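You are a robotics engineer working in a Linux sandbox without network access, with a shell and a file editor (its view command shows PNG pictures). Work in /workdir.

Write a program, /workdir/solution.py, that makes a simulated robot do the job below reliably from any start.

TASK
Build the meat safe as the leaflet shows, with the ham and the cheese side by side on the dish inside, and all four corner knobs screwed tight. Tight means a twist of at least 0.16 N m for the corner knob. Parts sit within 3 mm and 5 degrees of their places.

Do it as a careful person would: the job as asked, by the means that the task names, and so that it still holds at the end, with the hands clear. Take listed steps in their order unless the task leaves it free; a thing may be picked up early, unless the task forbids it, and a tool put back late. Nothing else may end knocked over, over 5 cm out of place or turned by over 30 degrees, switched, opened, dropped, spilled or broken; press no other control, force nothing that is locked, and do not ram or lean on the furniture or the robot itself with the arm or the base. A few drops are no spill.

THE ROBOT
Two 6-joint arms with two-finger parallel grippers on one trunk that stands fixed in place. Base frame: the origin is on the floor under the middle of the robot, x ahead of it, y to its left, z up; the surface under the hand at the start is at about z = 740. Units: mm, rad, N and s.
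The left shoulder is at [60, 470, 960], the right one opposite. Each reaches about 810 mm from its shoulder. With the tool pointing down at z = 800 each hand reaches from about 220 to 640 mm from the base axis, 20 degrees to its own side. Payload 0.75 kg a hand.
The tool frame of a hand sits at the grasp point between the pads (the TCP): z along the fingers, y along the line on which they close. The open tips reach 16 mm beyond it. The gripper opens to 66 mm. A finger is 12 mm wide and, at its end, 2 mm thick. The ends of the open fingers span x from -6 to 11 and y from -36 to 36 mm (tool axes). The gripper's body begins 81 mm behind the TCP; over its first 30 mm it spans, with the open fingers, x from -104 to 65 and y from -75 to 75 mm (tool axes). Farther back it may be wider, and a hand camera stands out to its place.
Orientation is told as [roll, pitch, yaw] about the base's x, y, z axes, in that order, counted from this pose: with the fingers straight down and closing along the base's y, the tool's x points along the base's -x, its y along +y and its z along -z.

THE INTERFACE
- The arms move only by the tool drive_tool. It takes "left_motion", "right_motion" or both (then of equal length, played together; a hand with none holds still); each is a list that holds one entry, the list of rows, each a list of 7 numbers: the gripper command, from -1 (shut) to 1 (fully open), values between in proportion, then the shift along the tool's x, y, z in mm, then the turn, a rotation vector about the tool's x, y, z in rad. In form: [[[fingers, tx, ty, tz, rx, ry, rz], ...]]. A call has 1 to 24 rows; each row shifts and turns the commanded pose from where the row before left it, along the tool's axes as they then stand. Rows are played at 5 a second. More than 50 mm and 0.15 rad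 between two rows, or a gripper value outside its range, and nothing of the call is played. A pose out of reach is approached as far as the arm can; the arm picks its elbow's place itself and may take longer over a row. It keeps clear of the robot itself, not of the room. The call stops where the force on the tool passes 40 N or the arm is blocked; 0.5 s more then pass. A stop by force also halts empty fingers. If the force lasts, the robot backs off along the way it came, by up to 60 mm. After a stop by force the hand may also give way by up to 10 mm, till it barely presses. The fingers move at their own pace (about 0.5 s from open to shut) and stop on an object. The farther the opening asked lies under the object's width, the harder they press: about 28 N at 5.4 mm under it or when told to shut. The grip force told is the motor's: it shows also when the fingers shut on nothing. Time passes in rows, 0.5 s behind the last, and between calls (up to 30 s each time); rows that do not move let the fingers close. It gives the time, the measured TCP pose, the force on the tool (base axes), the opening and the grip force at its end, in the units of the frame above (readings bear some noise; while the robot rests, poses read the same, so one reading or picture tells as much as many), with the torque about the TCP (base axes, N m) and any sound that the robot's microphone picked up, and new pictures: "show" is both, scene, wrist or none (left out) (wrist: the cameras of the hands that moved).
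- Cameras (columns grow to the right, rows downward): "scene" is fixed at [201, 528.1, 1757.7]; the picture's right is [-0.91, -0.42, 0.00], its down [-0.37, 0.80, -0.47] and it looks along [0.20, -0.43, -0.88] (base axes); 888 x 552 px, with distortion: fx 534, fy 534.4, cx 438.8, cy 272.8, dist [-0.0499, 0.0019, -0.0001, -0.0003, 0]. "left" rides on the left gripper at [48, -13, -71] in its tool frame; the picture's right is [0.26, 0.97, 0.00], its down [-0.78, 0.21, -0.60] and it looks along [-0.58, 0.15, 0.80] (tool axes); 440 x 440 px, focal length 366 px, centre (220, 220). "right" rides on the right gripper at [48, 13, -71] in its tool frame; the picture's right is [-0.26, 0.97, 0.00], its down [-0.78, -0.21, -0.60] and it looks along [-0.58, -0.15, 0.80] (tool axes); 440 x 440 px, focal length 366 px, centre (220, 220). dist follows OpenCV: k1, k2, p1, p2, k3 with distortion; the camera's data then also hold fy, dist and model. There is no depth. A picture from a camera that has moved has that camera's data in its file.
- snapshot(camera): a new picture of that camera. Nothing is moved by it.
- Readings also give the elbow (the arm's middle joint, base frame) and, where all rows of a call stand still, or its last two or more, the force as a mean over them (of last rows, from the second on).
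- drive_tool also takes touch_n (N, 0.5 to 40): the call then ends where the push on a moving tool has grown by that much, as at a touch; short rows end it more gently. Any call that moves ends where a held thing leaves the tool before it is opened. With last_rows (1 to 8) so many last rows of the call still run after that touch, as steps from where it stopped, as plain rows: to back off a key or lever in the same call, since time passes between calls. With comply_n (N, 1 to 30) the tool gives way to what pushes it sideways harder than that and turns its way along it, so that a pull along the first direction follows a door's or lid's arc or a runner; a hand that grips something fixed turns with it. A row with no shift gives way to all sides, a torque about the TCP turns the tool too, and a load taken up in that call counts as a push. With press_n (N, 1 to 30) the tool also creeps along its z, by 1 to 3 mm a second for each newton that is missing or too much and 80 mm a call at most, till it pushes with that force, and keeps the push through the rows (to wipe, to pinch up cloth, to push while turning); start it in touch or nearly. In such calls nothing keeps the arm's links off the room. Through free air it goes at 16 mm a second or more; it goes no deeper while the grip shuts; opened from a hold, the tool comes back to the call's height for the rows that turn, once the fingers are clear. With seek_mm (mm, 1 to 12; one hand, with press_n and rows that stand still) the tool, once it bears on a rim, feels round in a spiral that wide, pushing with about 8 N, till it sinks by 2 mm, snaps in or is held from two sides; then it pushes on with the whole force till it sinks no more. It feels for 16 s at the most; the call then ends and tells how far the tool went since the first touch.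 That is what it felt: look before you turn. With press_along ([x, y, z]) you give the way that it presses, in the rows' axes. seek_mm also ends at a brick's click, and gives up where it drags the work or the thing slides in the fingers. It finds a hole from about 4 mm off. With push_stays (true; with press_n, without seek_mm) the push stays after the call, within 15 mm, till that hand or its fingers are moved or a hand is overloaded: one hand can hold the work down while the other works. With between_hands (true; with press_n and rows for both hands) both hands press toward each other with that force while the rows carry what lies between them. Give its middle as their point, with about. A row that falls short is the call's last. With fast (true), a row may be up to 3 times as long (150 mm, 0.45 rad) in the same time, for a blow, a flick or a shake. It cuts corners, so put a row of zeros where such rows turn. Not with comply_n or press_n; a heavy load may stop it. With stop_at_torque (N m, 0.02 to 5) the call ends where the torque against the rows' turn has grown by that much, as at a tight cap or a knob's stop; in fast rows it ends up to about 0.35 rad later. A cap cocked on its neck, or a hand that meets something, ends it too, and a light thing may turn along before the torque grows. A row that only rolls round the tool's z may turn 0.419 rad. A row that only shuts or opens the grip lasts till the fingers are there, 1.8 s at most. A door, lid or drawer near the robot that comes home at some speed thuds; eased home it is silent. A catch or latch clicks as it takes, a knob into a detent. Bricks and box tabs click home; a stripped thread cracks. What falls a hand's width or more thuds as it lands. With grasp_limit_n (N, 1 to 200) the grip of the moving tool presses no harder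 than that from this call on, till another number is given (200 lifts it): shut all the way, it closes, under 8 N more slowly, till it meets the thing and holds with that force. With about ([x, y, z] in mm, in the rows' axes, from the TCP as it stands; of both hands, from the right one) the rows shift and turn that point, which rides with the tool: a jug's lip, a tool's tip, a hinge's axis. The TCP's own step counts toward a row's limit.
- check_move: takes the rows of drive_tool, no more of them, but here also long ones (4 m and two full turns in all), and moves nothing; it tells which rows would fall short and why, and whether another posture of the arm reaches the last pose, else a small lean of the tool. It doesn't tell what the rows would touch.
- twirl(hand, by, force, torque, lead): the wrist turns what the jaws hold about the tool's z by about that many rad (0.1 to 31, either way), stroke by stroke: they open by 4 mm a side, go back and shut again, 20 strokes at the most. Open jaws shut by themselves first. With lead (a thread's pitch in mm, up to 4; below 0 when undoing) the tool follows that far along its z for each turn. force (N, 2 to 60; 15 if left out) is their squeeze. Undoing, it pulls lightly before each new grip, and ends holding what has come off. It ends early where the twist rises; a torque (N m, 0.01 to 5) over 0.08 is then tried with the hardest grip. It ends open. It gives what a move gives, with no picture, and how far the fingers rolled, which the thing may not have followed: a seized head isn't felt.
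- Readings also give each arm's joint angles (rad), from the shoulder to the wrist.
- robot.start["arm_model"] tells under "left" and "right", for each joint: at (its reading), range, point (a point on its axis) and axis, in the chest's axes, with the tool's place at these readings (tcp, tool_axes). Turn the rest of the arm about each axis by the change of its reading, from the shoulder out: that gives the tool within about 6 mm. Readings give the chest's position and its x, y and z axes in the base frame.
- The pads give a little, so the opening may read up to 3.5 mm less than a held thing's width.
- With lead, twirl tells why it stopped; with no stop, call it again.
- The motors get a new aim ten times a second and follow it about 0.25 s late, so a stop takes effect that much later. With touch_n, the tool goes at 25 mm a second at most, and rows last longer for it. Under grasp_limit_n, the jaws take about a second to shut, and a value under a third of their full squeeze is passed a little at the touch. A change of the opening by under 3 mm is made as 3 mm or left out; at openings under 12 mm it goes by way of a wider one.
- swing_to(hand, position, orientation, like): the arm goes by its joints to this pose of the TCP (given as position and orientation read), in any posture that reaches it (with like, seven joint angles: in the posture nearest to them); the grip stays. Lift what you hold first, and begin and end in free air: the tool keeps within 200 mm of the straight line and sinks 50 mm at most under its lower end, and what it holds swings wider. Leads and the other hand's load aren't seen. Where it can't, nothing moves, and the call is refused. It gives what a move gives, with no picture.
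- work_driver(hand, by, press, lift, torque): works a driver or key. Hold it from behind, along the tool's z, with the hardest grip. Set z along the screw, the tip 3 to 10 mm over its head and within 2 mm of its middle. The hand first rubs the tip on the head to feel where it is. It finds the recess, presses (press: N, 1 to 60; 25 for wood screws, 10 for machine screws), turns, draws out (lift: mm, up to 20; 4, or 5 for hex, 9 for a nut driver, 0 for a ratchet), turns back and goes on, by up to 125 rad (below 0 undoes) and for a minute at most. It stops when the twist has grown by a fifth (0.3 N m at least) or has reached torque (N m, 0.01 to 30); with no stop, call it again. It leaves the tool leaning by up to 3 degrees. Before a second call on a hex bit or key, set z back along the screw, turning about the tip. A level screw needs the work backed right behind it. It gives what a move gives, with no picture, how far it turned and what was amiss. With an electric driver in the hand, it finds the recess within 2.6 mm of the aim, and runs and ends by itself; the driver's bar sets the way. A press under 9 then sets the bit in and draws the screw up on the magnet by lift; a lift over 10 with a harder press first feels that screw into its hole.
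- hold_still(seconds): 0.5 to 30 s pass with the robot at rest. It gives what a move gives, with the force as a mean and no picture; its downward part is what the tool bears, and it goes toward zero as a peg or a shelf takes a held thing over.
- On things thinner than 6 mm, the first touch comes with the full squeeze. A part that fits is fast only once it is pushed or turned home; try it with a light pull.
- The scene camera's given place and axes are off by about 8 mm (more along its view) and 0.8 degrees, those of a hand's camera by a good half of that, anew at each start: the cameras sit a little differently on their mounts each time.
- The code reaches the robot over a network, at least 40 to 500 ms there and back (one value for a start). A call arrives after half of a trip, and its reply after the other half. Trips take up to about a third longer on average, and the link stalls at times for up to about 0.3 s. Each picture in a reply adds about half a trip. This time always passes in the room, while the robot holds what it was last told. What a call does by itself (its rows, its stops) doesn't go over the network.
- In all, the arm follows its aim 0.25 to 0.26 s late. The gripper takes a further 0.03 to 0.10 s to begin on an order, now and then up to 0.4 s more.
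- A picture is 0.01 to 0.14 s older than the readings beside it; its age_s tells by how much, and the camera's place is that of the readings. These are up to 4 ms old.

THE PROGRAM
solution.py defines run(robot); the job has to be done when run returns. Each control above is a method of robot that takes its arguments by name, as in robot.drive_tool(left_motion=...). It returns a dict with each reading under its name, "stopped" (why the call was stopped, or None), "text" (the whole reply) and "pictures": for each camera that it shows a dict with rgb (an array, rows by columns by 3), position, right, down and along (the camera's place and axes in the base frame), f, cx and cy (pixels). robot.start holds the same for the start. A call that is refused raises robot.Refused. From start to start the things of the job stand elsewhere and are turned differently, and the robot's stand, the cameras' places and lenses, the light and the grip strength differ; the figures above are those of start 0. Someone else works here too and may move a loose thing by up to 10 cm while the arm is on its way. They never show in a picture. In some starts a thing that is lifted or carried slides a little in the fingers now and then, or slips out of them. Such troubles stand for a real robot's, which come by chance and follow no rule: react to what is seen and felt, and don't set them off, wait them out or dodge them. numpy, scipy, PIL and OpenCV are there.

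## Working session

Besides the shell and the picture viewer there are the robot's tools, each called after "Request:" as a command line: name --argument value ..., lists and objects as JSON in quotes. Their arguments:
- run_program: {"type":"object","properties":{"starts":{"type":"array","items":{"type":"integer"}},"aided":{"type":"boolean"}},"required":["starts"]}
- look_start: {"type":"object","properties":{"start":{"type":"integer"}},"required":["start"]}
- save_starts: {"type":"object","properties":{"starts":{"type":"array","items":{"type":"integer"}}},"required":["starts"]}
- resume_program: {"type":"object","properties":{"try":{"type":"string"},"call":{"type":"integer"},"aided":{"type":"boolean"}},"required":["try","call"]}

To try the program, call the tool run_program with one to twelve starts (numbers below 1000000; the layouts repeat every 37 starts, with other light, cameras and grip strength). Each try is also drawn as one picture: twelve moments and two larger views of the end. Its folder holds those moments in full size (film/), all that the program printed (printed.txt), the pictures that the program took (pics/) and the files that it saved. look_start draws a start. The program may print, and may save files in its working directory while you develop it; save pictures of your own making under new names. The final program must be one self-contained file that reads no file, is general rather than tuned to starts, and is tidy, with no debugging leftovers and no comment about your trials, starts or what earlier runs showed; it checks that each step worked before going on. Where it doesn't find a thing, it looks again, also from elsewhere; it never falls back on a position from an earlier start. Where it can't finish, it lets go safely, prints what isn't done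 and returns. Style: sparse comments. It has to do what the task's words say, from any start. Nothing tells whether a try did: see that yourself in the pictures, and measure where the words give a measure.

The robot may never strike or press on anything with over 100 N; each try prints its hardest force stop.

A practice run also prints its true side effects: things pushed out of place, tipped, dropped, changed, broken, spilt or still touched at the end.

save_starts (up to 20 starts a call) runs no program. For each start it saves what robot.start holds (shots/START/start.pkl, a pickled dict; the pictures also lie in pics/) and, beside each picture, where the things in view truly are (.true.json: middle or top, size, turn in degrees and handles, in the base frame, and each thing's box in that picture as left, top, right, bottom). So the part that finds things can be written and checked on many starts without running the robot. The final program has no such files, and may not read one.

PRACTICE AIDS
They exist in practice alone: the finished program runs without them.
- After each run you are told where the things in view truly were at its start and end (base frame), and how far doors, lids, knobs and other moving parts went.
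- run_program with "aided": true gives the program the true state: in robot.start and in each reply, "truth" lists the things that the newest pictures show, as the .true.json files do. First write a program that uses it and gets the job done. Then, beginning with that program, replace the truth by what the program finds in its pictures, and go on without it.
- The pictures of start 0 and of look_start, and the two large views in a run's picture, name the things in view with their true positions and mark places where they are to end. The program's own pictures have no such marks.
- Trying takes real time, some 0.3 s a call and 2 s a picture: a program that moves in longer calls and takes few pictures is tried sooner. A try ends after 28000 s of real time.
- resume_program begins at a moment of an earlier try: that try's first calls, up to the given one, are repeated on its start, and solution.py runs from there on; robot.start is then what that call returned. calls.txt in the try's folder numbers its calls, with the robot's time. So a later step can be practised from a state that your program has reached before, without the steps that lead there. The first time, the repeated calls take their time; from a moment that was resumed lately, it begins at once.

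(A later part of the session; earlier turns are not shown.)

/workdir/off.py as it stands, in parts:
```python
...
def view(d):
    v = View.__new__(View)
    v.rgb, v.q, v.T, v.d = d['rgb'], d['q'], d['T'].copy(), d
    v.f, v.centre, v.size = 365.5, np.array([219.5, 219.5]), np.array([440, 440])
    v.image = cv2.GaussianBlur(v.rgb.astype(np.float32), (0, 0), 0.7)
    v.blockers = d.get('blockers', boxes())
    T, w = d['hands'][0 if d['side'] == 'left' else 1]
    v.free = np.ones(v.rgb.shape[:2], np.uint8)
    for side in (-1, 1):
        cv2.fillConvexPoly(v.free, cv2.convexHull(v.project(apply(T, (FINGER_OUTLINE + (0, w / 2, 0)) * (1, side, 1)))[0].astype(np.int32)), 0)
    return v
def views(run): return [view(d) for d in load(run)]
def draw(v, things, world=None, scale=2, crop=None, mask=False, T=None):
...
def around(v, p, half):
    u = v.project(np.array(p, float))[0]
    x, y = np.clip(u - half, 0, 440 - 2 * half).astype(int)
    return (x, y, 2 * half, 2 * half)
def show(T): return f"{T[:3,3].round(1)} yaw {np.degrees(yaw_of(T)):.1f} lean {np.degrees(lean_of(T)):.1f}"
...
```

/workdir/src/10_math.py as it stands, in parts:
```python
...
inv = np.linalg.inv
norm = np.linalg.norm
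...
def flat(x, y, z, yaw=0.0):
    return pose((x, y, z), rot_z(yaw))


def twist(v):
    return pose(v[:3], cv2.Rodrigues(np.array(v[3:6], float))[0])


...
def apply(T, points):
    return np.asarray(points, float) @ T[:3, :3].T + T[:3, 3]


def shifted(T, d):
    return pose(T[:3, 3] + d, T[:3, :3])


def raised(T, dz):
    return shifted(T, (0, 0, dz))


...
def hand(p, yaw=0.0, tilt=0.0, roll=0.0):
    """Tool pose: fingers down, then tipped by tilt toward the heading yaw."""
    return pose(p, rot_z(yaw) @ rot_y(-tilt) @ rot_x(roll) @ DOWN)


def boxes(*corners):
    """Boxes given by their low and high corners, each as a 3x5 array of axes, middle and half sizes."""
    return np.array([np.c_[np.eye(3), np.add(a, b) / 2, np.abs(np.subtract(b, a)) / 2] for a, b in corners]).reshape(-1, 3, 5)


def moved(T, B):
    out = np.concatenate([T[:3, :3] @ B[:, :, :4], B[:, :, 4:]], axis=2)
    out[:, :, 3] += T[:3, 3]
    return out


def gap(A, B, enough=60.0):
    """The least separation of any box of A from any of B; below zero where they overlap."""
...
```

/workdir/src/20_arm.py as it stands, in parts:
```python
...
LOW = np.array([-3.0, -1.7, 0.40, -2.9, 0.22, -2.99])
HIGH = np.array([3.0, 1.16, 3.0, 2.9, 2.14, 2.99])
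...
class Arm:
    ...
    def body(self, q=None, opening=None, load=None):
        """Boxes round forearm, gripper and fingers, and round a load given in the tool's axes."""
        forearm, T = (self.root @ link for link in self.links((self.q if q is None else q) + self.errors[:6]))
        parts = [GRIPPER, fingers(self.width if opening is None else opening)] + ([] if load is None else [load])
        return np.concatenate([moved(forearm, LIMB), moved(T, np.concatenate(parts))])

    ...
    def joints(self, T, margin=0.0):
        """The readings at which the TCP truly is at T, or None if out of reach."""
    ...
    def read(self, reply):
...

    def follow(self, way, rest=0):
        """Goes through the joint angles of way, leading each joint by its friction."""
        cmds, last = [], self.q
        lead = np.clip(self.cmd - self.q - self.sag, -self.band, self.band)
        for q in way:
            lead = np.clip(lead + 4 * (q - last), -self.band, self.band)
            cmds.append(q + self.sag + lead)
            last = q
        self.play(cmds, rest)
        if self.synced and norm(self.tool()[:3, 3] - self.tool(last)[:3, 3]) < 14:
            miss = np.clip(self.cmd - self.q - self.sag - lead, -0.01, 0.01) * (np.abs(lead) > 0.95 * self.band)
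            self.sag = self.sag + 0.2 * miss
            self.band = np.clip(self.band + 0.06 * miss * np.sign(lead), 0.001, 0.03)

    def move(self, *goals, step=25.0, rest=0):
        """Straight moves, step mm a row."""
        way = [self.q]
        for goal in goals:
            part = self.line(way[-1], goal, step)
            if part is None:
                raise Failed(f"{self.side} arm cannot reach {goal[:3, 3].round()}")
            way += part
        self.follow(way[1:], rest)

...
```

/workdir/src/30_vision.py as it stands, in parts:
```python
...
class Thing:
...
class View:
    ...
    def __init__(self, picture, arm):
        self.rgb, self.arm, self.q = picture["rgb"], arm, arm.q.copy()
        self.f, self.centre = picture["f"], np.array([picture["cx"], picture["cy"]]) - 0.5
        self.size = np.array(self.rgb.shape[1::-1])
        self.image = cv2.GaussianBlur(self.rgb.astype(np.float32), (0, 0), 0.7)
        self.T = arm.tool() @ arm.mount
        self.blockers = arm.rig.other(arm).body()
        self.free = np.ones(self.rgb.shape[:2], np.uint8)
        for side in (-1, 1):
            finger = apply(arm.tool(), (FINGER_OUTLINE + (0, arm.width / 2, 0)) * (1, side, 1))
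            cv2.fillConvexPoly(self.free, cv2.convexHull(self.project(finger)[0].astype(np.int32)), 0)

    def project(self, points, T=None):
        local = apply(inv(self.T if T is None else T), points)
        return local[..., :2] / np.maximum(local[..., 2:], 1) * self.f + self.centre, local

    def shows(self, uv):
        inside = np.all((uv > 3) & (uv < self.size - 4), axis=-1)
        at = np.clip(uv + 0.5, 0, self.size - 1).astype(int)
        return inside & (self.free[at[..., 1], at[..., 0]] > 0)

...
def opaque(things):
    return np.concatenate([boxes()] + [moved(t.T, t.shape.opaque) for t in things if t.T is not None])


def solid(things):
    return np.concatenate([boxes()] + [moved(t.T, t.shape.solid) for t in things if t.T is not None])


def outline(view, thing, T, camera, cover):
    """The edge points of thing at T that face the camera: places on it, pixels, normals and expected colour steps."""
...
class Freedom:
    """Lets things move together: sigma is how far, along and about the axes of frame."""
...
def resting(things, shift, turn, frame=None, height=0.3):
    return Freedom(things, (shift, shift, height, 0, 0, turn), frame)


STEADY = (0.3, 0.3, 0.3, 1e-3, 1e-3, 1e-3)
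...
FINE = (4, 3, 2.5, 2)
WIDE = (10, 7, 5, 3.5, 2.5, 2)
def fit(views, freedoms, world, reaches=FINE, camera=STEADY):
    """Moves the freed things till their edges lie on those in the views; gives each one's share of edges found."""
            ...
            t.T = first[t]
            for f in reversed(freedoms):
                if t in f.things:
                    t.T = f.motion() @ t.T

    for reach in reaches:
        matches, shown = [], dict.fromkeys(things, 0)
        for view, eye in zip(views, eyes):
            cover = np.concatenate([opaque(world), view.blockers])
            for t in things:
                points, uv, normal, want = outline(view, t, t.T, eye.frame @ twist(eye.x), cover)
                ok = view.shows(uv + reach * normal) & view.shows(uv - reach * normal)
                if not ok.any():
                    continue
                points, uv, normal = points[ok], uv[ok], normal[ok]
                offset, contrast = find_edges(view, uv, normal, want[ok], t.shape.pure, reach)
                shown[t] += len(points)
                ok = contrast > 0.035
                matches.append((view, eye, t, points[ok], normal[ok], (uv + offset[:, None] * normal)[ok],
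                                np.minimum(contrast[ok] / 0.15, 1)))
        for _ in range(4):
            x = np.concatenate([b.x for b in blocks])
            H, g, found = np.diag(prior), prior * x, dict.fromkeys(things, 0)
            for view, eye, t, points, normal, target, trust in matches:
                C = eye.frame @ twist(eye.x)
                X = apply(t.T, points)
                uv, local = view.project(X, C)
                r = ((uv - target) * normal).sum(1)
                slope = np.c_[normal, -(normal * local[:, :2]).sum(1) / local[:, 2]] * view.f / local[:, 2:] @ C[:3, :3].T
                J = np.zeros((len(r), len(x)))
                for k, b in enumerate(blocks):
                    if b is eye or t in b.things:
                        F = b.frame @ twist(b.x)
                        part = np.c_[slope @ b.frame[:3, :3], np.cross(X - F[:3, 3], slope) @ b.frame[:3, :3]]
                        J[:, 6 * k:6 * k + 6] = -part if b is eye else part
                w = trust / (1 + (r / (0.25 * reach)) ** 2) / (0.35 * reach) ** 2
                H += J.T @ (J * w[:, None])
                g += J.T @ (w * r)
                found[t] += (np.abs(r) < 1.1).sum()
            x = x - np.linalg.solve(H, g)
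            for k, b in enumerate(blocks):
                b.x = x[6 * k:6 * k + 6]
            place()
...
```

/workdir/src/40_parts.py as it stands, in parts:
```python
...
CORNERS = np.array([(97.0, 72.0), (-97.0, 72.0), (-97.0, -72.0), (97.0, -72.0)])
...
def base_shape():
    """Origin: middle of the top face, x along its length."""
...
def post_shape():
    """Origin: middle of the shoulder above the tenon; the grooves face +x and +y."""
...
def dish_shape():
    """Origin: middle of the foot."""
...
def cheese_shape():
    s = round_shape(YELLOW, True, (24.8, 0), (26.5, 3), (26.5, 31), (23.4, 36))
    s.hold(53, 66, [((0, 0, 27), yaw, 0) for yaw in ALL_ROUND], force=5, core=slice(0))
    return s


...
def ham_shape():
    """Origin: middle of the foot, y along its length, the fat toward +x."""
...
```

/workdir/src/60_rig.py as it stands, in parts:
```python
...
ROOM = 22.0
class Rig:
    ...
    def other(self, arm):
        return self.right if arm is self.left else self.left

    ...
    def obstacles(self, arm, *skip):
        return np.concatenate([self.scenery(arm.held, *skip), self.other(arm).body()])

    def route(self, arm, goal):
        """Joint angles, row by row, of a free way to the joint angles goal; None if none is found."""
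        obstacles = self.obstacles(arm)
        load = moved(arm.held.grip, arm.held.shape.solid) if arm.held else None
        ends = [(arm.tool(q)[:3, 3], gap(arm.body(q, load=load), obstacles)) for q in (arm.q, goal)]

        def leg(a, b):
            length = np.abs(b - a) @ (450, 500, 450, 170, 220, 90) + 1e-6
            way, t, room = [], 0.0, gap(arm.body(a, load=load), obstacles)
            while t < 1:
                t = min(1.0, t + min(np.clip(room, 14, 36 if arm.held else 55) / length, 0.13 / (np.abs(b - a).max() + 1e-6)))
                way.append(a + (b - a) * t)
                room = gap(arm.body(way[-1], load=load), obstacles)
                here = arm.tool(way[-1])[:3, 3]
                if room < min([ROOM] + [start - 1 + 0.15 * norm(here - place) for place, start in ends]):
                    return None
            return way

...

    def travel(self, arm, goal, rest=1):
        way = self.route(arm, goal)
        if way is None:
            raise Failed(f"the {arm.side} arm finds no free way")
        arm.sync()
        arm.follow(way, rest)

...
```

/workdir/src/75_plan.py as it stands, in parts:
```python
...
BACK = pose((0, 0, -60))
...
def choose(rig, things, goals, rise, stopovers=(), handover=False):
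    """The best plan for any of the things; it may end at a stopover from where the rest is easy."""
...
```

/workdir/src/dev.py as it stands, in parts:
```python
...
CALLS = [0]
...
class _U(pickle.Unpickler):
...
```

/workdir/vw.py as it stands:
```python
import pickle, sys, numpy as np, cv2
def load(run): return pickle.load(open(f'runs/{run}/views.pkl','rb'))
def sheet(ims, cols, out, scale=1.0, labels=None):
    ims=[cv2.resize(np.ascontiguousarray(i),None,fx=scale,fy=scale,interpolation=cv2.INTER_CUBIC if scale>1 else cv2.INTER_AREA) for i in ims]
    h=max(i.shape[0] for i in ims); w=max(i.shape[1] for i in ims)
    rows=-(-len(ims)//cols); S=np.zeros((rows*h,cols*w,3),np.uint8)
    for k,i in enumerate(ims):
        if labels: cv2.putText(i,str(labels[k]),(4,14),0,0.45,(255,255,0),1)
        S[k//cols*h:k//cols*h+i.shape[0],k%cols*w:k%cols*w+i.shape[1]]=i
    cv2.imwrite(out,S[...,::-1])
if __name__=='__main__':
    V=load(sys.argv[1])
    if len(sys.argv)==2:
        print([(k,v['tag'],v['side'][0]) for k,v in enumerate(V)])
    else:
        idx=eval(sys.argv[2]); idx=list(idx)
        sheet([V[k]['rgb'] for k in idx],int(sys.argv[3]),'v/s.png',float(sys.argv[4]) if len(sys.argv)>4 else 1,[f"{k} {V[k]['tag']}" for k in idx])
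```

View /workdir/v/s.png

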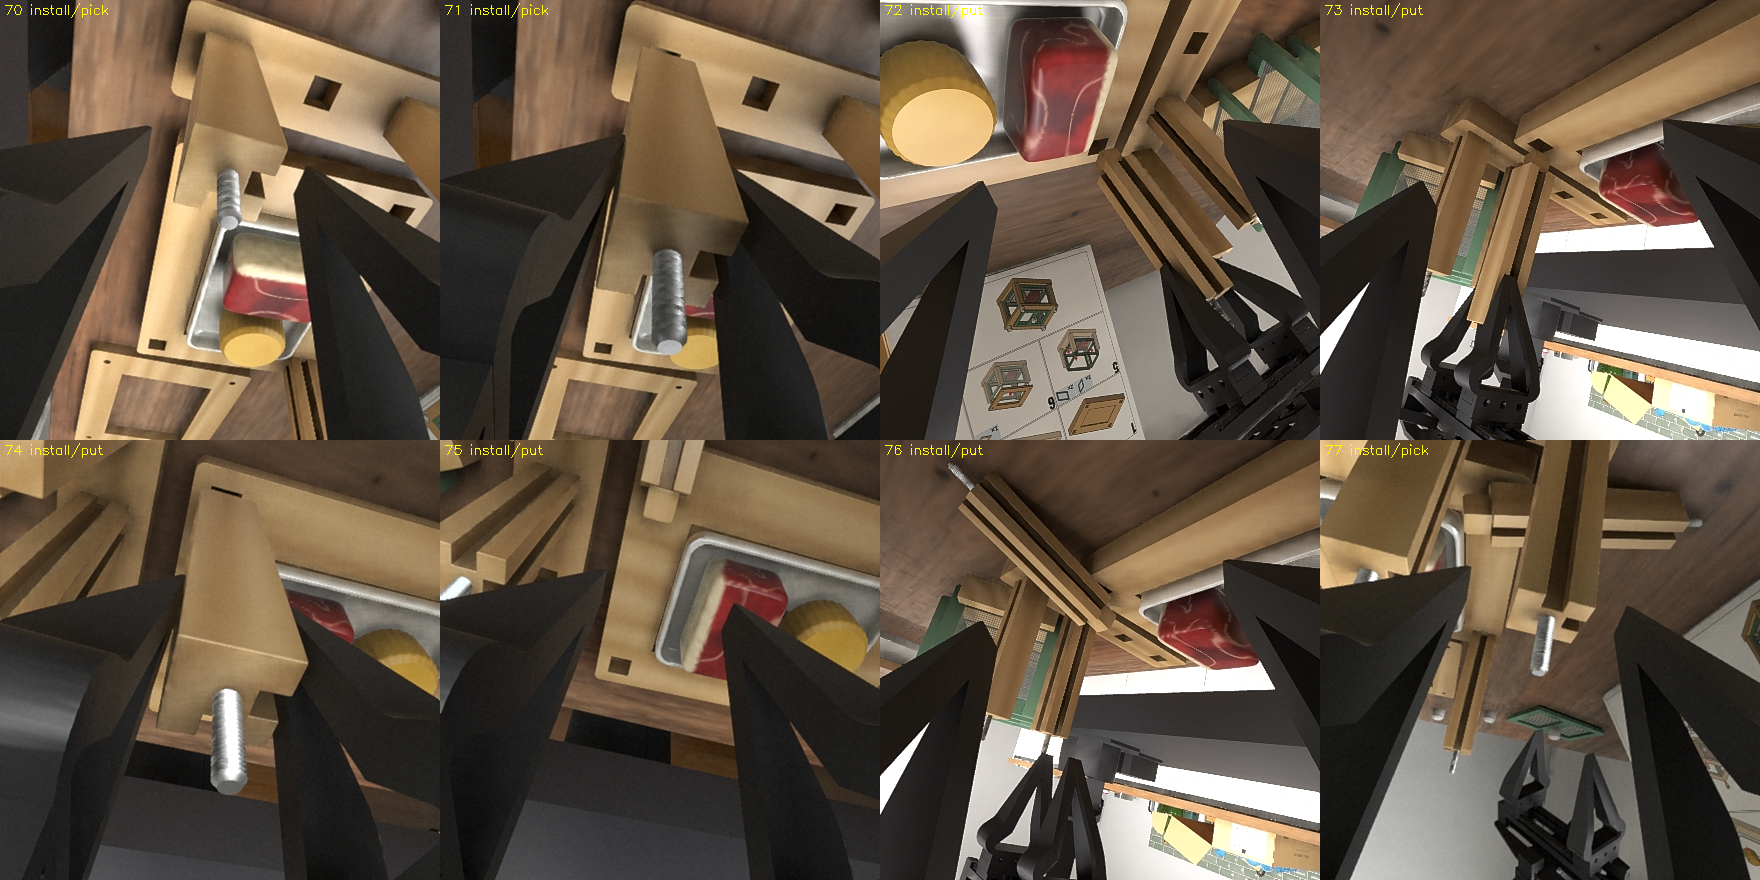

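```bash
cd /workdir && cat > a1.py <<'E'
from off import *
V=views('016_start30')
ps=post_shape(); bs=base_shape()
ims=[]
for k,ref in ((72,75),(73,75),(74,75)):
    v=V[k]
    th=v.d['things']
    base=[Thing('base',bs,T) for n,h,T in th if n=='base'][0]
    hand_=v.d['hands'][0][0]
    posts=[Thing('post',ps,T) for n,h,T in th if n=='post']
    p=min(posts,key=lambda t:norm(t.T[:2,3]-hand_[:2,3]))
    print(k,show(p.T),show(base.T), show(hand_))
    if k==72: P=p;B=base
    ims.append(draw(v,[p,base],scale=5,crop=around(v,apply(p.T,(0,0,-10)),55)))
fr=[Freedom([P],(4,1,4,.02,.06,.02),V[72].d['hands'][0][0]),resting([B],1.5,.01)]
print(fit(V[72:75],fr,[P,B],WIDE,STEADY)); print(show(P.T),show(B.T))
for k in (72,73,74): ims.append(draw(V[k],[P,B],scale=5,crop=around(V[k],apply(P.T,(0,0,-10)),55)))
print([V[k].d['hands'][0][0][:3,3] for k in (72,73,74)])
sheet(ims,3,'v/s.png')
E
python3 a1.py
```

```text
72 [428.9  64.4 797. ] yaw -176.6 lean 0.3 [363.7 -36.6 768.7] yaw 93.2 lean 0.0 [429.3  64.3 900.5] yaw 2.8 lean 179.4
73 [428.9  65.5 794.9] yaw -176.6 lean 0.5 [363.7 -36.6 768.7] yaw 93.2 lean 0.0 [429.5  65.1 898.4] yaw 2.8 lean 179.4
74 [428.9  65.5 794.9] yaw -176.6 lean 0.5 [363.7 -36.6 768.7] yaw 93.2 lean 0.0 [429.5  65.1 898.4] yaw 2.8 lean 179.4
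[np.float64(0.6893203883495146), np.float64(0.8624338624338624)]
[430.5  64.3 794.8] yaw -177.6 lean 0.2 [363.7 -37.  768.9] yaw 93.2 lean 0.0
[array([429.28,  64.25, 900.47]), array([429.53,  65.12, 898.36]), array([429.53,  65.12, 898.36])]
```

View /workdir/v/s.png

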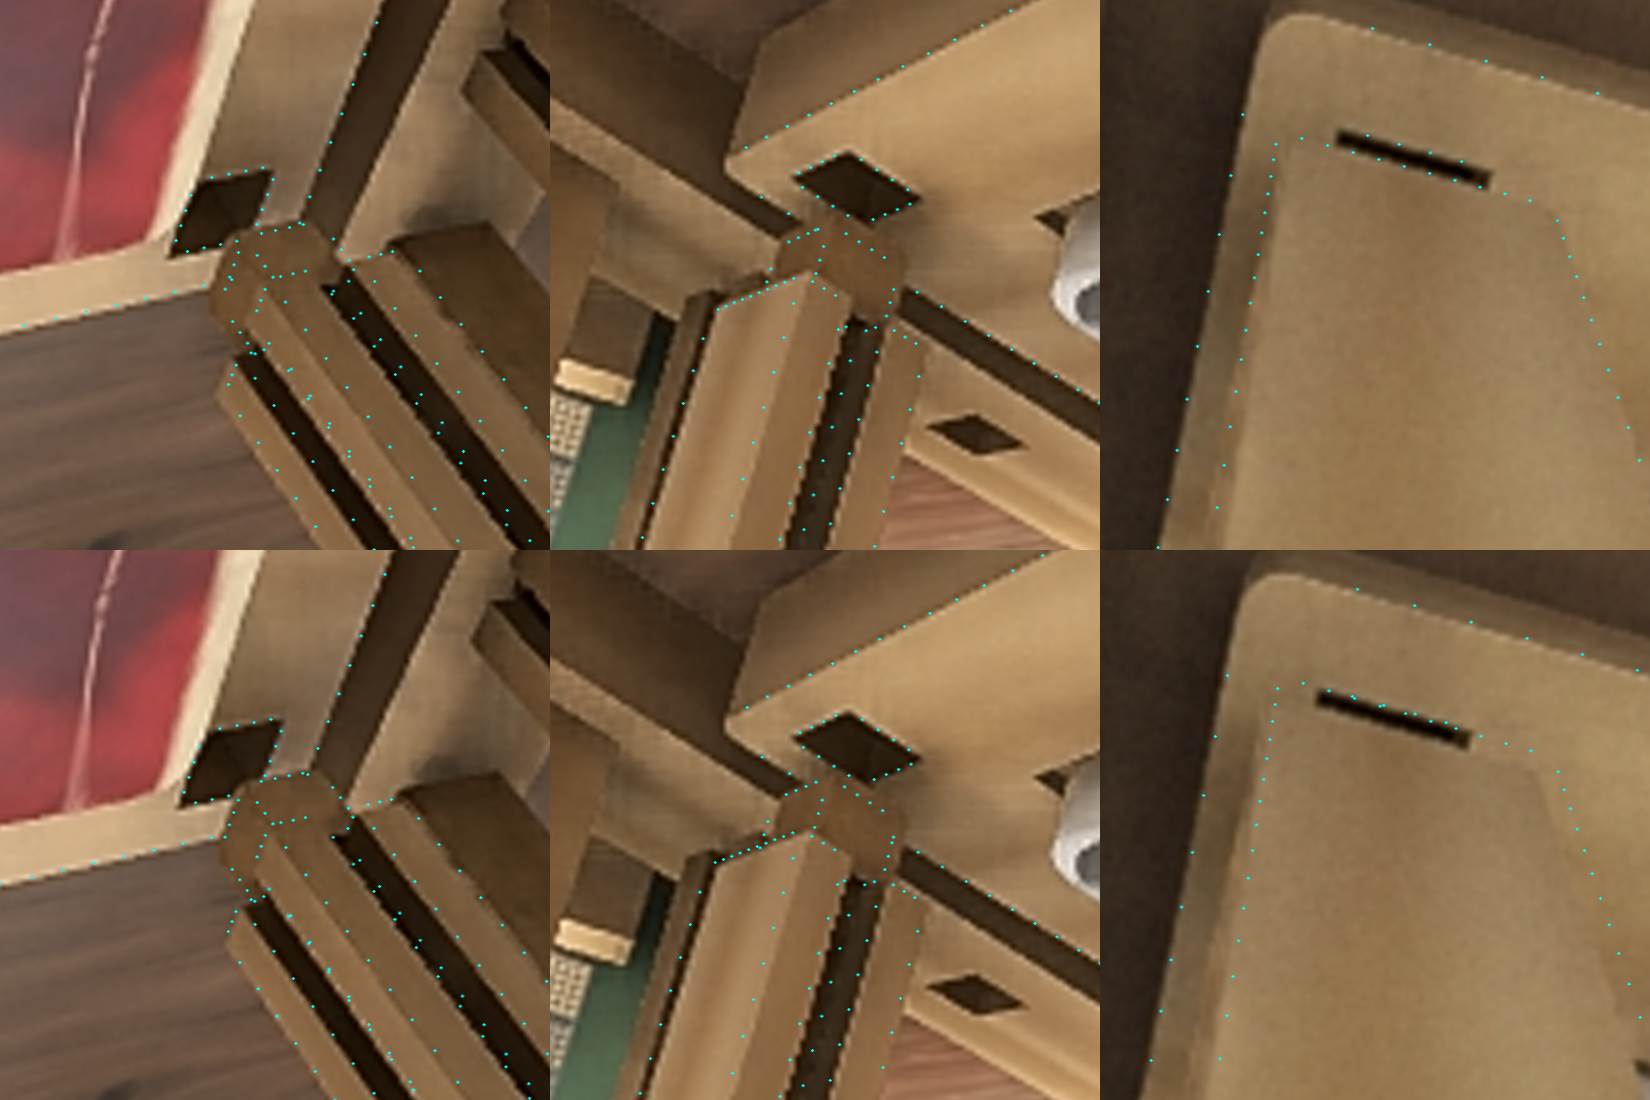

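```bash
cd /workdir && cat > a2.py <<'E'
from off import *
import sys
run=sys.argv[1]
V=views(run)
bs=base_shape()
S=dict(post=post_shape(),dish=dish_shape(),ham=ham_shape(),cheese=cheese_shape())
for k,v in enumerate(V):
    th=v.d['things']
    if not any(n=='base' for n,h,T in th): continue
    base=[Thing('base',bs,T.copy()) for n,h,T in th if n=='base'][0]
    world=[Thing(n,S[n],T) for n,h,T in th if n in S]
    T0=base.T.copy()
    f=Freedom([base],(3,3,3,.01,.01,.01),v.T)
    sh=fit([v],[f],world,WIDE,(0,)*6)
    if base.found<40: continue
    tool=v.d['hands'][0 if v.d['side']=='left' else 1][0]
    # apparent displacement of the base's nearest visible point
    p,uv,n,w=outline(v,base,T0,v.T,np.concatenate([opaque(world),v.blockers])); ok=v.shows(uv)
    c=p[ok].mean(0)
    print(k,v.d['side'][0],v.d['tag'],f'{sh[0]:.2f}',base.found,'d',apply(base.T,c)-apply(T0,c),'rot mrad',f.x[3:]*1e3,'dist',round(norm(apply(T0,c)-v.T[:3,3])),'q',v.q)
E
python3 a2.py 016_start30; ls runs | tail -5
```

```text
22 r survey/find 1.00 87 d [-0.83  0.24 -0.31] rot mrad [-0.94 -0.98  1.07] dist 576 q [-0.29 -0.19  1.98  0.46  1.25  2.67]
27 r survey/find 1.00 81 d [-0.77 -0.16 -0.32] rot mrad [-1.23  0.26  0.02] dist 479 q [0.04 0.05 1.78 0.53 0.81 2.76]
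30 l survey/find 0.79 77 d [ 0.01  0.01 -0.52] rot mrad [ 0.   -1.11 -0.34] dist 395 q [0.42 0.56 1.2  0.6  0.89 2.84]
32 l survey/find 0.64 104 d [ 0.08  0.64 -0.42] rot mrad [ 0.21 -0.29 -0.13] dist 421 q [ 0.53  0.51  1.18  0.02  1.48 -1.75]
33 l survey/find 0.97 78 d [-0.44  1.21  0.25] rot mrad [-0.26 -0.38  0.12] dist 629 q [ 0.23  0.14  1.34  0.02  1.69 -2.06]
35 l _run_code/survey 0.96 97 d [-0.08  0.28 -0.24] rot mrad [ 0.96 -0.58 -0.05] dist 389 q [ 0.82  0.23  1.51  0.02  1.43 -0.29]
36 l _run_code/survey 1.00 41 d [-0.    0.37 -0.48] rot mrad [0.48 0.2  1.41] dist 325 q [0.92 0.31 1.38 0.02 1.47 0.99]
40 l install/put 1.00 69 d [-0.58  0.43 -0.26] rot mrad [-2.07 -4.3  -5.48] dist 270 q [ 0.81  0.59  1.2   0.26  1.28 -1.14]
41 l install/put 0.97 87 d [ 0.21 -0.03  0.07] rot mrad [ 0.22 -1.87 -1.23] dist 266 q [ 0.78  0.84  0.76  0.27  1.58 -1.51]
44 l install/put 1.00 118 d [-0.02 -0.11  0.3 ] rot mrad [ 0.31 -4.67  0.41] dist 283 q [ 0.78  0.84  0.76  0.27  1.58 -1.51]
48 l install/put 0.99 99 d [0.15 0.1  0.07] rot mrad [1.69 1.76 1.82] dist 430 q [ 0.54 -0.01  2.04  0.57  0.94 -1.25]
49 l install/put 0.95 116 d [-0.14 -0.26 -0.07] rot mrad [-0.49  0.95 -0.75] dist 372 q [ 0.47  0.82  0.7   0.53  1.65 -2.52]
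51 r install/put 1.00 45 d [ 0.48 -0.56 -0.  ] rot mrad [ 1.07  0.23 -0.93] dist 208 q [ 1.01  0.9   0.81 -0.05  1.48 -2.16]
52 l install/put 1.00 154 d [-0.34 -0.16 -0.34] rot mrad [-0.24  0.28  0.21] dist 395 q [ 0.46  0.83  0.69  0.53  1.65 -2.52]
56 l install/put 0.94 65 d [-0.23 -0.33 -0.11] rot mrad [ 0.43 -1.26 -0.2 ] dist 290 q [ 0.74  0.69  1.11  0.55  1.39 -0.55]
57 l install/put 1.00 118 d [-0.31 -0.02 -0.06] rot mrad [1.74 0.59 0.32] dist 320 q [1.   0.09 1.83 0.35 0.82 0.44]
59 r install/put 1.00 44 d [-0.68 -0.07 -0.9 ] rot mrad [ 1.64 -0.52 -0.23] dist 189 q [ 0.93  0.56  1.44 -0.04  1.07  2.45]
60 l install/put 1.00 156 d [-0.58 -0.06 -0.29] rot mrad [ 2.23  1.34 -0.34] dist 343 q [1.   0.09 1.83 0.35 0.82 0.44]
64 l install/put 0.98 65 d [-0.13 -0.24 -0.78] rot mrad [ 2.59  1.39 -0.11] dist 295 q [1.03 0.36 1.74 0.27 0.44 0.4 ]
65 l install/put 0.90 63 d [ 0.    0.08 -0.12] rot mrad [ 0.33  0.98 -0.4 ] dist 313 q [ 0.76  0.58  1.25  0.33  0.91 -1.61]
68 l install/put 0.94 50 d [1.01 1.42 1.08] rot mrad [-2.01 -2.58  1.23] dist 311 q [ 0.76  0.58  1.25  0.33  0.91 -1.61]
69 l install/pick 0.96 120 d [-0.55 -0.01 -0.19] rot mrad [ 0.52 -0.24  1.07] dist 321 q [ 0.99  0.25  1.68  0.02  1.23 -0.5 ]
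70 l install/pick 0.99 102 d [-0.84  0.13  0.1 ] rot mrad [ 1.08 -1.21  0.64] dist 314 q [ 1.    0.28  1.72  0.02  1.16 -0.46]
71 l install/pick 1.00 49 d [-0.33 -0.24 -0.05] rot mrad [-0.17 -2.02  0.42] dist 301 q [ 0.99  0.29  1.7   0.02  1.19 -0.49]
72 r install/put 0.95 58 d [ 0.39 -0.87  0.41] rot mrad [-1.52 -0.94 -0.5 ] dist 295 q [1.01 0.19 2.01 0.31 0.33 0.21]
73 r install/put 0.79 69 d [-0.59 -0.11  0.55] rot mrad [-9.73 -0.74 12.98] dist 310 q [ 0.5   0.96  0.72  0.57  1.44 -2.19]
75 l install/put 1.00 77 d [-0.62  0.39 -0.66] rot mrad [ 0.73 -0.23  0.52] dist 264 q [ 0.83  0.78  0.82  0.03  1.6  -2.18]
76 r install/put 0.79 55 d [-0.91 -0.34 -0.24] rot mrad [-1.56  0.18  1.81] dist 307 q [ 0.49  0.97  0.71  0.57  1.44 -2.19]
80 r install/put 0.89 82 d [-0.08 -0.12  0.04] rot mrad [-0.1  -0.02  0.48] dist 270 q [ 0.51  0.27  2.19  0.84  0.86 -1.44]
81 r install/put 0.89 75 d [-1.49  0.74 -1.19] rot mrad [-2.33  4.36  4.92] dist 285 q [ 0.42  0.54  1.63  0.53  1.31 -2.84]
84 r install/put 0.83 52 d [-2.93  0.98 -2.17] rot mrad [-0.41  5.91  3.9 ] dist 297 q [ 0.42  0.54  1.62  0.53  1.31 -2.84]
015_start13
015_start17
015_start9
016_start25
016_start30
```

```bash
cd /workdir && cat > a1.py <<'E'
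from off import *
V=views('016_start30')
ps=post_shape(); bs=base_shape()
def get(v):
    th=v.d['things']
    base=[Thing('base',bs,T.copy()) for n,h,T in th if n=='base'][0]
    hand_=v.d['hands'][0][0]
    posts=[Thing('post',ps,T.copy()) for n,h,T in th if n=='post']
    p=min(posts,key=lambda t:norm(t.T[:2,3]-hand_[:2,3]))
    return base,p
ims=[]
for k in (72,73,74):
    v=V[k]; res=[]
    for dx,dy in itertools.product((-4,-2,0,2,4),repeat=2):
        B,P=get(v); T0=P.T.copy(); P.T=shifted(P.T,(dx,dy,0))
        fr=[Freedom([P],(3,3,3,.02,.02,.02))]
        sh=fit([v],fr,[P,B],FINE,(0,)*6)
        res.append((sh[0],P.T))
    res.sort(key=lambda r:-r[0])
    for s,T in res[:3]: print(k,round(s,2),apply(T,(0,0,-14))-apply(T0,(0,0,-14)),apply(T,(0,0,110))-apply(T0,(0,0,110)),show(T))
    P.T=res[0][1]
    ims.append(draw(v,[P,B],scale=3,crop=around(v,apply(P.T,(0,0,50)),100)))
    B,P=get(v); T0=B.T.copy(); print(fit([v],[Freedom([B],(3,3,1,0,0,.005))],[P,B],WIDE,(0,)*6), B.found, apply(B.T,(97,-72,0))-apply(T0,(97,-72,0)))
    print(v.d['hands'][0][1])
sheet(ims,3,'v/s.png')
E
python3 a1.py; sed -n '232,242p' runs/016_start30/calls.txt | cut -c1-250
```

```text
72 0.81 [-0.36 -2.68  0.05] [ 1.06 -0.47  0.01] [428.7  61.9 797.1] yaw -177.0 lean 1.3
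72 0.81 [-0.36 -2.7   0.05] [ 1.04 -0.5   0.02] [428.7  61.9 797.1] yaw -177.0 lean 1.3
72 0.8 [-0.6  -2.9   0.12] [ 0.94 -0.62  0.08] [428.5  61.7 797.1] yaw -177.1 lean 1.4
[np.float64(0.9508196721311475)] 58 [ 0.72 -0.62  0.14]
25.2
73 0.88 [ 3.79 -5.46 -0.14] [ 3.06 -4.16 -0.13] [432.6  60.2 794.8] yaw 179.9 lean 0.4
73 0.88 [ 3.55 -5.11 -0.21] [ 3.16 -4.3  -0.21] [432.4  60.5 794.7] yaw 179.9 lean 0.3
73 0.87 [ 3.46 -4.93 -0.25] [ 3.1  -4.21 -0.24] [432.3  60.7 794.7] yaw 179.8 lean 0.3
[np.float64(0.7096774193548387)] 66 [-0.41  0.01 -0.02]
25.2
74 0.5 [ 1.46 -0.24 -1.76] [-0.9  -0.42 -1.77] [430.1  65.3 793.1] yaw -177.6 lean 0.7
74 0.47 [1.55 3.39 2.09] [3.03 2.4  2.06] [430.6  68.8 797. ] yaw -176.4 lean 1.4
74 0.45 [ 1.8  -0.65  0.89] [1.13 0.15 0.89] [430.6  65.  795.8] yaw -177.4 lean 0.2
[np.float64(1.0)] 37 [-0.15 -0.16 -0.04]
25.2
232 484.5 s drive_tool
233 485.4 s drive_tool
234 486.2 s drive_tool
235 488.2 s drive_tool
236 489.9 s drive_tool
237 491.5 s drive_tool
238 491.6 s snapshot
239 497.4 s drive_tool
240 501.3 s drive_tool
241 506.6 s drive_tool
242 506.8 s snapshot
```

View /workdir/v/s.png

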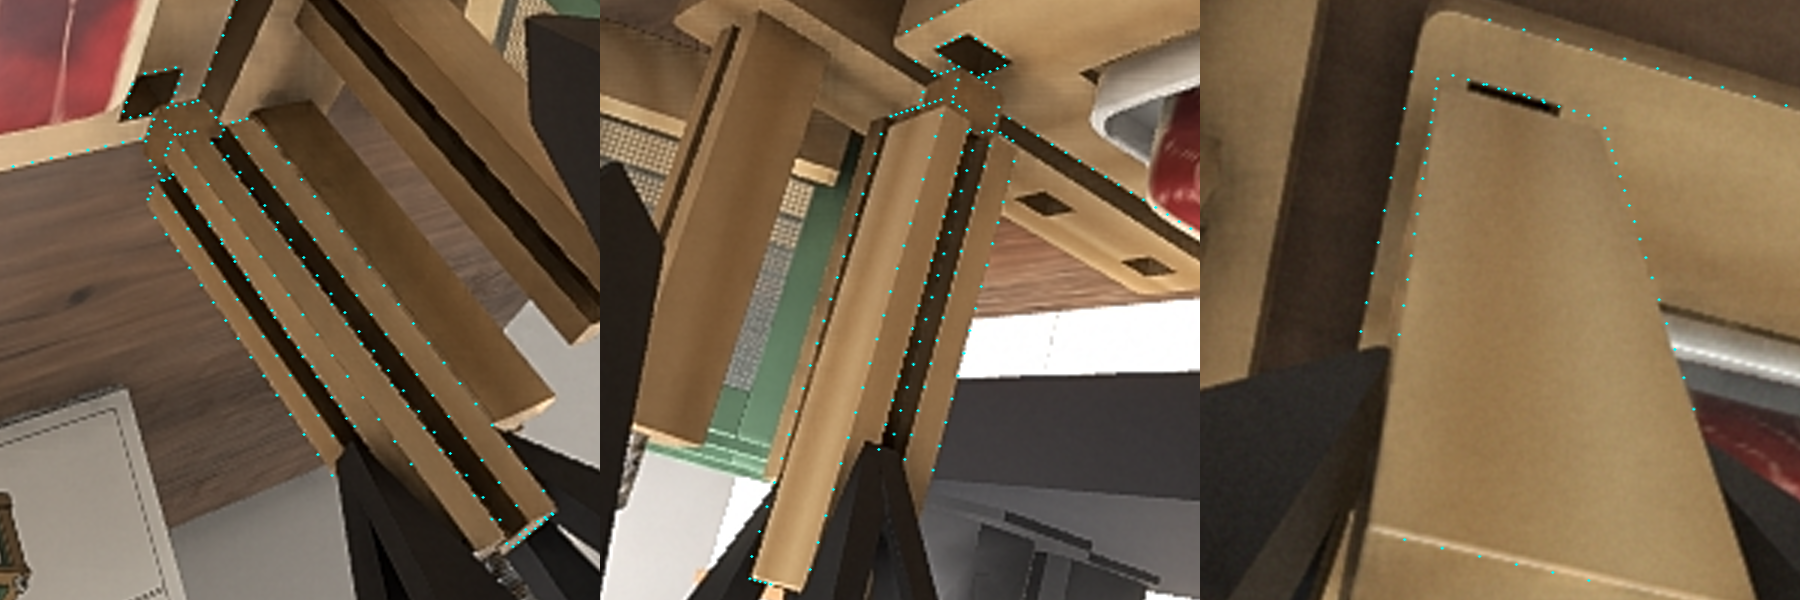

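```bash
cd /workdir && cat >> off.py <<'E'
exec(open('src/dev.py').read().split('class _P')[1].join(['class _P','']).split('def save')[0])
LAST={}; CALLS=[0]
def restore(path):
    return _U(open(path,'rb')).load()[0]
E
cat > a3.py <<'E'
from off import *
job=restore('runs/016_start30/ck_set_post_1.pkl')
for a in job.arms: print(a.side, show(a.tool()), a.q, gap(a.body(), job.obstacles(a)))
loose=[p for p in job.posts if p not in job.built]
plan=choose(job,loose,[job.base.T@flat(*CORNERS[0],0,np.pi)],34)
print(plan.cost, show(plan.thing.T))
arm=plan.arm
job.right.q=job.right.joints(hand((290,-430,1090),.2))
q=arm.joints(plan.thing.T@plan.grasp.entry@BACK); print(q, gap(arm.body(q), job.obstacles(arm)))
import time; t=time.time(); print(job.route(arm,q) is not None, time.time()-t)
for t in job.world: print(t.name, show(t.T), gap(arm.body(),solid([t])), gap(arm.body(q),solid([t])))
E
python3 a3.py
```

```text
left [ 295.8 -108.8  920.5] yaw 93.2 lean 151.3 [ 1.12  0.72  1.02  0.25  0.98 -0.42] 15.07667316058338
right [ 396.2 -211.1  858.9] yaw 0.1 lean 142.7 [ 0.42  0.54  1.62  0.53  1.31 -2.84] 25.914553818835792
0.08000000000000002 [401.5 125.  762.2] yaw -89.2 lean 0.0
[ 0.7   0.38  1.5   0.19  1.16 -0.84] 15.100000001046082
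False 0.8484768867492676
base [363.4 -36.9 768.8] yaw 93.1 lean 0.0 60.0 60.0
top frame [ 323.7 -307.4  752. ] yaw 89.2 lean 0.0 60.0 60.0
knob [ 383.2 -560.2  740. ] yaw 11.9 lean 0.0 60.0 60.0
knob [ 448.9 -432.4  740. ] yaw 11.7 lean 0.0 60.0 60.0
knob [ 288.4 -516.7  740. ] yaw 7.5 lean 0.0 60.0 60.0
knob [ 487.3 -493.2  740. ] yaw 12.9 lean 0.0 60.0 60.0
lid [ 617.8 -460.7  746. ] yaw 159.0 lean 0.0 60.0 60.0
cheese [366.2 -70.1 769.4] yaw -154.6 lean 0.5 60.0 60.0
ham [361.1  -2.2 768.4] yaw 93.9 lean 1.0 60.0 60.0
dish [363.  -36.8 764.8] yaw 93.4 lean 0.8 60.0 60.0
post rack [371.8 125.6 740. ] yaw 0.8 lean 0.0 60.0 60.0
post [440.7  65.4 779.3] yaw -176.2 lean 0.4 60.0 44.28318961227583
post [ 440.6 -129.   769.5] yaw 93.1 lean 0.2 60.0 60.0
post [401.5 125.  762.2] yaw -89.2 lean 0.0 60.0 15.100000001046082
post [ 296.9 -137.9  769.3] yaw 3.3 lean 0.3 15.07667316058338 60.0
panel [438.2 219.9 747.9] yaw 28.0 lean 0.0 60.0 49.45893395322536
panel [415.6 262.3 747.9] yaw 28.0 lean 0.0 60.0 60.0
panel [393.  304.6 747.9] yaw 28.0 lean 0.0 60.0 60.0
panel [370.5 347.  747.9] yaw 28.0 lean 0.0 60.0 60.0
panel rack [404.3 283.4 739.9] yaw 28.0 lean 0.0 60.0 60.0
```

```bash
cd /workdir && python3 - <<'E'
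import re
def sub(path, a, b, n=1):
    s=open(path).read()
    assert s.count(a)>=1, (path,a)
    open(path,'w').write(s.replace(a,b) if n==0 else s.replace(a,b,n))
sub('src/30_vision.py','''        self.blockers = arm.rig.other(arm).body()
''','''        self.blockers = arm.rig.other(arm).body()
        self.carried = {a.held: (a, a.tool()) for a in arm.rig.arms if a.held}
''')
sub('src/30_vision.py','''    def project(self, points, T=None):''','''    def undo(self, thing):
        """The motion that takes a held thing back to where it was when the picture was taken."""
        arm, then = self.carried.get(thing, (None, None))
        return then @ inv(arm.tool()) if arm and arm.held is thing else np.eye(4)

    def project(self, points, T=None):''')
sub('src/30_vision.py','''            cover = np.concatenate([opaque(world), view.blockers])
            for t in things:
                points, uv, normal, want = outline(view, t, t.T, eye.frame @ twist(eye.x), cover)
''','''            cover = np.concatenate([view.blockers] + [moved(view.undo(t) @ t.T, t.shape.opaque) for t in world])
            for t in things:
                points, uv, normal, want = outline(view, t, view.undo(t) @ t.T, eye.frame @ twist(eye.x), cover)
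''')
sub('src/30_vision.py','''                matches.append((view, eye, t, points[ok],''','''                matches.append((view, eye, inv(view.undo(t)) @ eye.frame, t, points[ok],''')
sub('src/30_vision.py','''            for view, eye, t, points, normal, target, trust in matches:
                C = eye.frame @ twist(eye.x)
''','''            for view, eye, lens, t, points, normal, target, trust in matches:
                C = lens @ twist(eye.x)
''')
sub('src/30_vision.py','''                        F = b.frame @ twist(b.x)
                        part = np.c_[slope @ b.frame[:3, :3], np.cross(X - F[:3, 3], slope) @ b.frame[:3, :3]]
''','''                        F = lens if b is eye else b.frame
                        part = np.c_[slope @ F[:3, :3], np.cross(X - apply(F, b.x[:3]), slope) @ F[:3, :3]]
''')
sub('off.py',"    v.blockers = d.get('blockers', boxes())","    v.blockers = d.get('blockers', boxes()); v.carried = {}")
sub('src/20_arm.py','''    def follow(self, way, rest=0):
        """Goes through the joint angles of way, leading each joint by its friction."""''','''    def follow(self, way, rest=0, free=True):
        """Goes through the joint angles of way, leading each joint by its friction, which it learns in free air."""''')
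sub('src/20_arm.py','''        if self.synced and norm(''','''        if free and self.synced and norm(''')
sub('src/20_arm.py','''    def move(self, *goals, step=25.0, rest=0):''','''    def move(self, *goals, step=25.0, rest=0, free=True):''')
sub('src/20_arm.py','''        self.follow(way[1:], rest)''','''        self.follow(way[1:], rest, free)''')
s=open('src/60_rig.py').read()
a=s.index('        def leg(a, b):'); b=s.index('    def travel(')
s=s[:a]+'''        def leg(a, b, wanted):
            length = np.abs(b - a) @ (450, 500, 450, 170, 220, 90) + 1e-6
            way, t, room = [], 0.0, gap(arm.body(a, load=load), obstacles)
            while t < 1:
                t = min(1.0, t + min(np.clip(room, 14, 36 if arm.held else 55) / length, 0.13 / (np.abs(b - a).max() + 1e-6)))
                way.append(a + (b - a) * t)
                room = gap(arm.body(way[-1], load=load), obstacles)
                here = arm.tool(way[-1])[:3, 3]
                if room < min([wanted] + [start - 1 + 0.15 * max(0, norm(here - place) - 25) for place, start in ends]):
                    return None
            return way

        def above(q, height):
            found = arm.joints(raised(arm.tool(q), height))
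            return q - (0, height / 500, 0, 0, 0, 0) if found is None else found

        def detours():
            yield []
            for height in (50, 100, 170):
                yield from ([above(arm.q, height)], [above(goal, height)], [above(arm.q, height), above(goal, height)])
            for _ in range(100):
                vias = [above(arm.q + (goal - arm.q) * t, self.rng.uniform(0, 200)) for t in np.sort(self.rng.random(2))]
                yield [np.clip(q + self.rng.normal(size=6) * (0.2, 0.2, 0.15, 0.2, 0.2, 0.3), LOW, HIGH) for q in vias]

        for wanted in (ROOM, least):
            for vias in detours():
                way = [arm.q]
                for stop in vias + [goal]:
                    part = leg(way[-1], stop, wanted)
                    if part is None:
                        break
                    way += part
                else:
                    return way[1:]
            if wanted == least:
                return None

'''+s[b:]
s=s.replace('def route(self, arm, goal):','def route(self, arm, goal, least=ROOM):').replace('''        way = self.route(arm, goal)
        if way is None:''','''        way = self.route(arm, goal, ROOM / 2)
        if way is None:''')
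open('src/60_rig.py','w').write(s)
E
python3 a3.py | sed -n 5p
```

```text
True 0.03285026550292969
```

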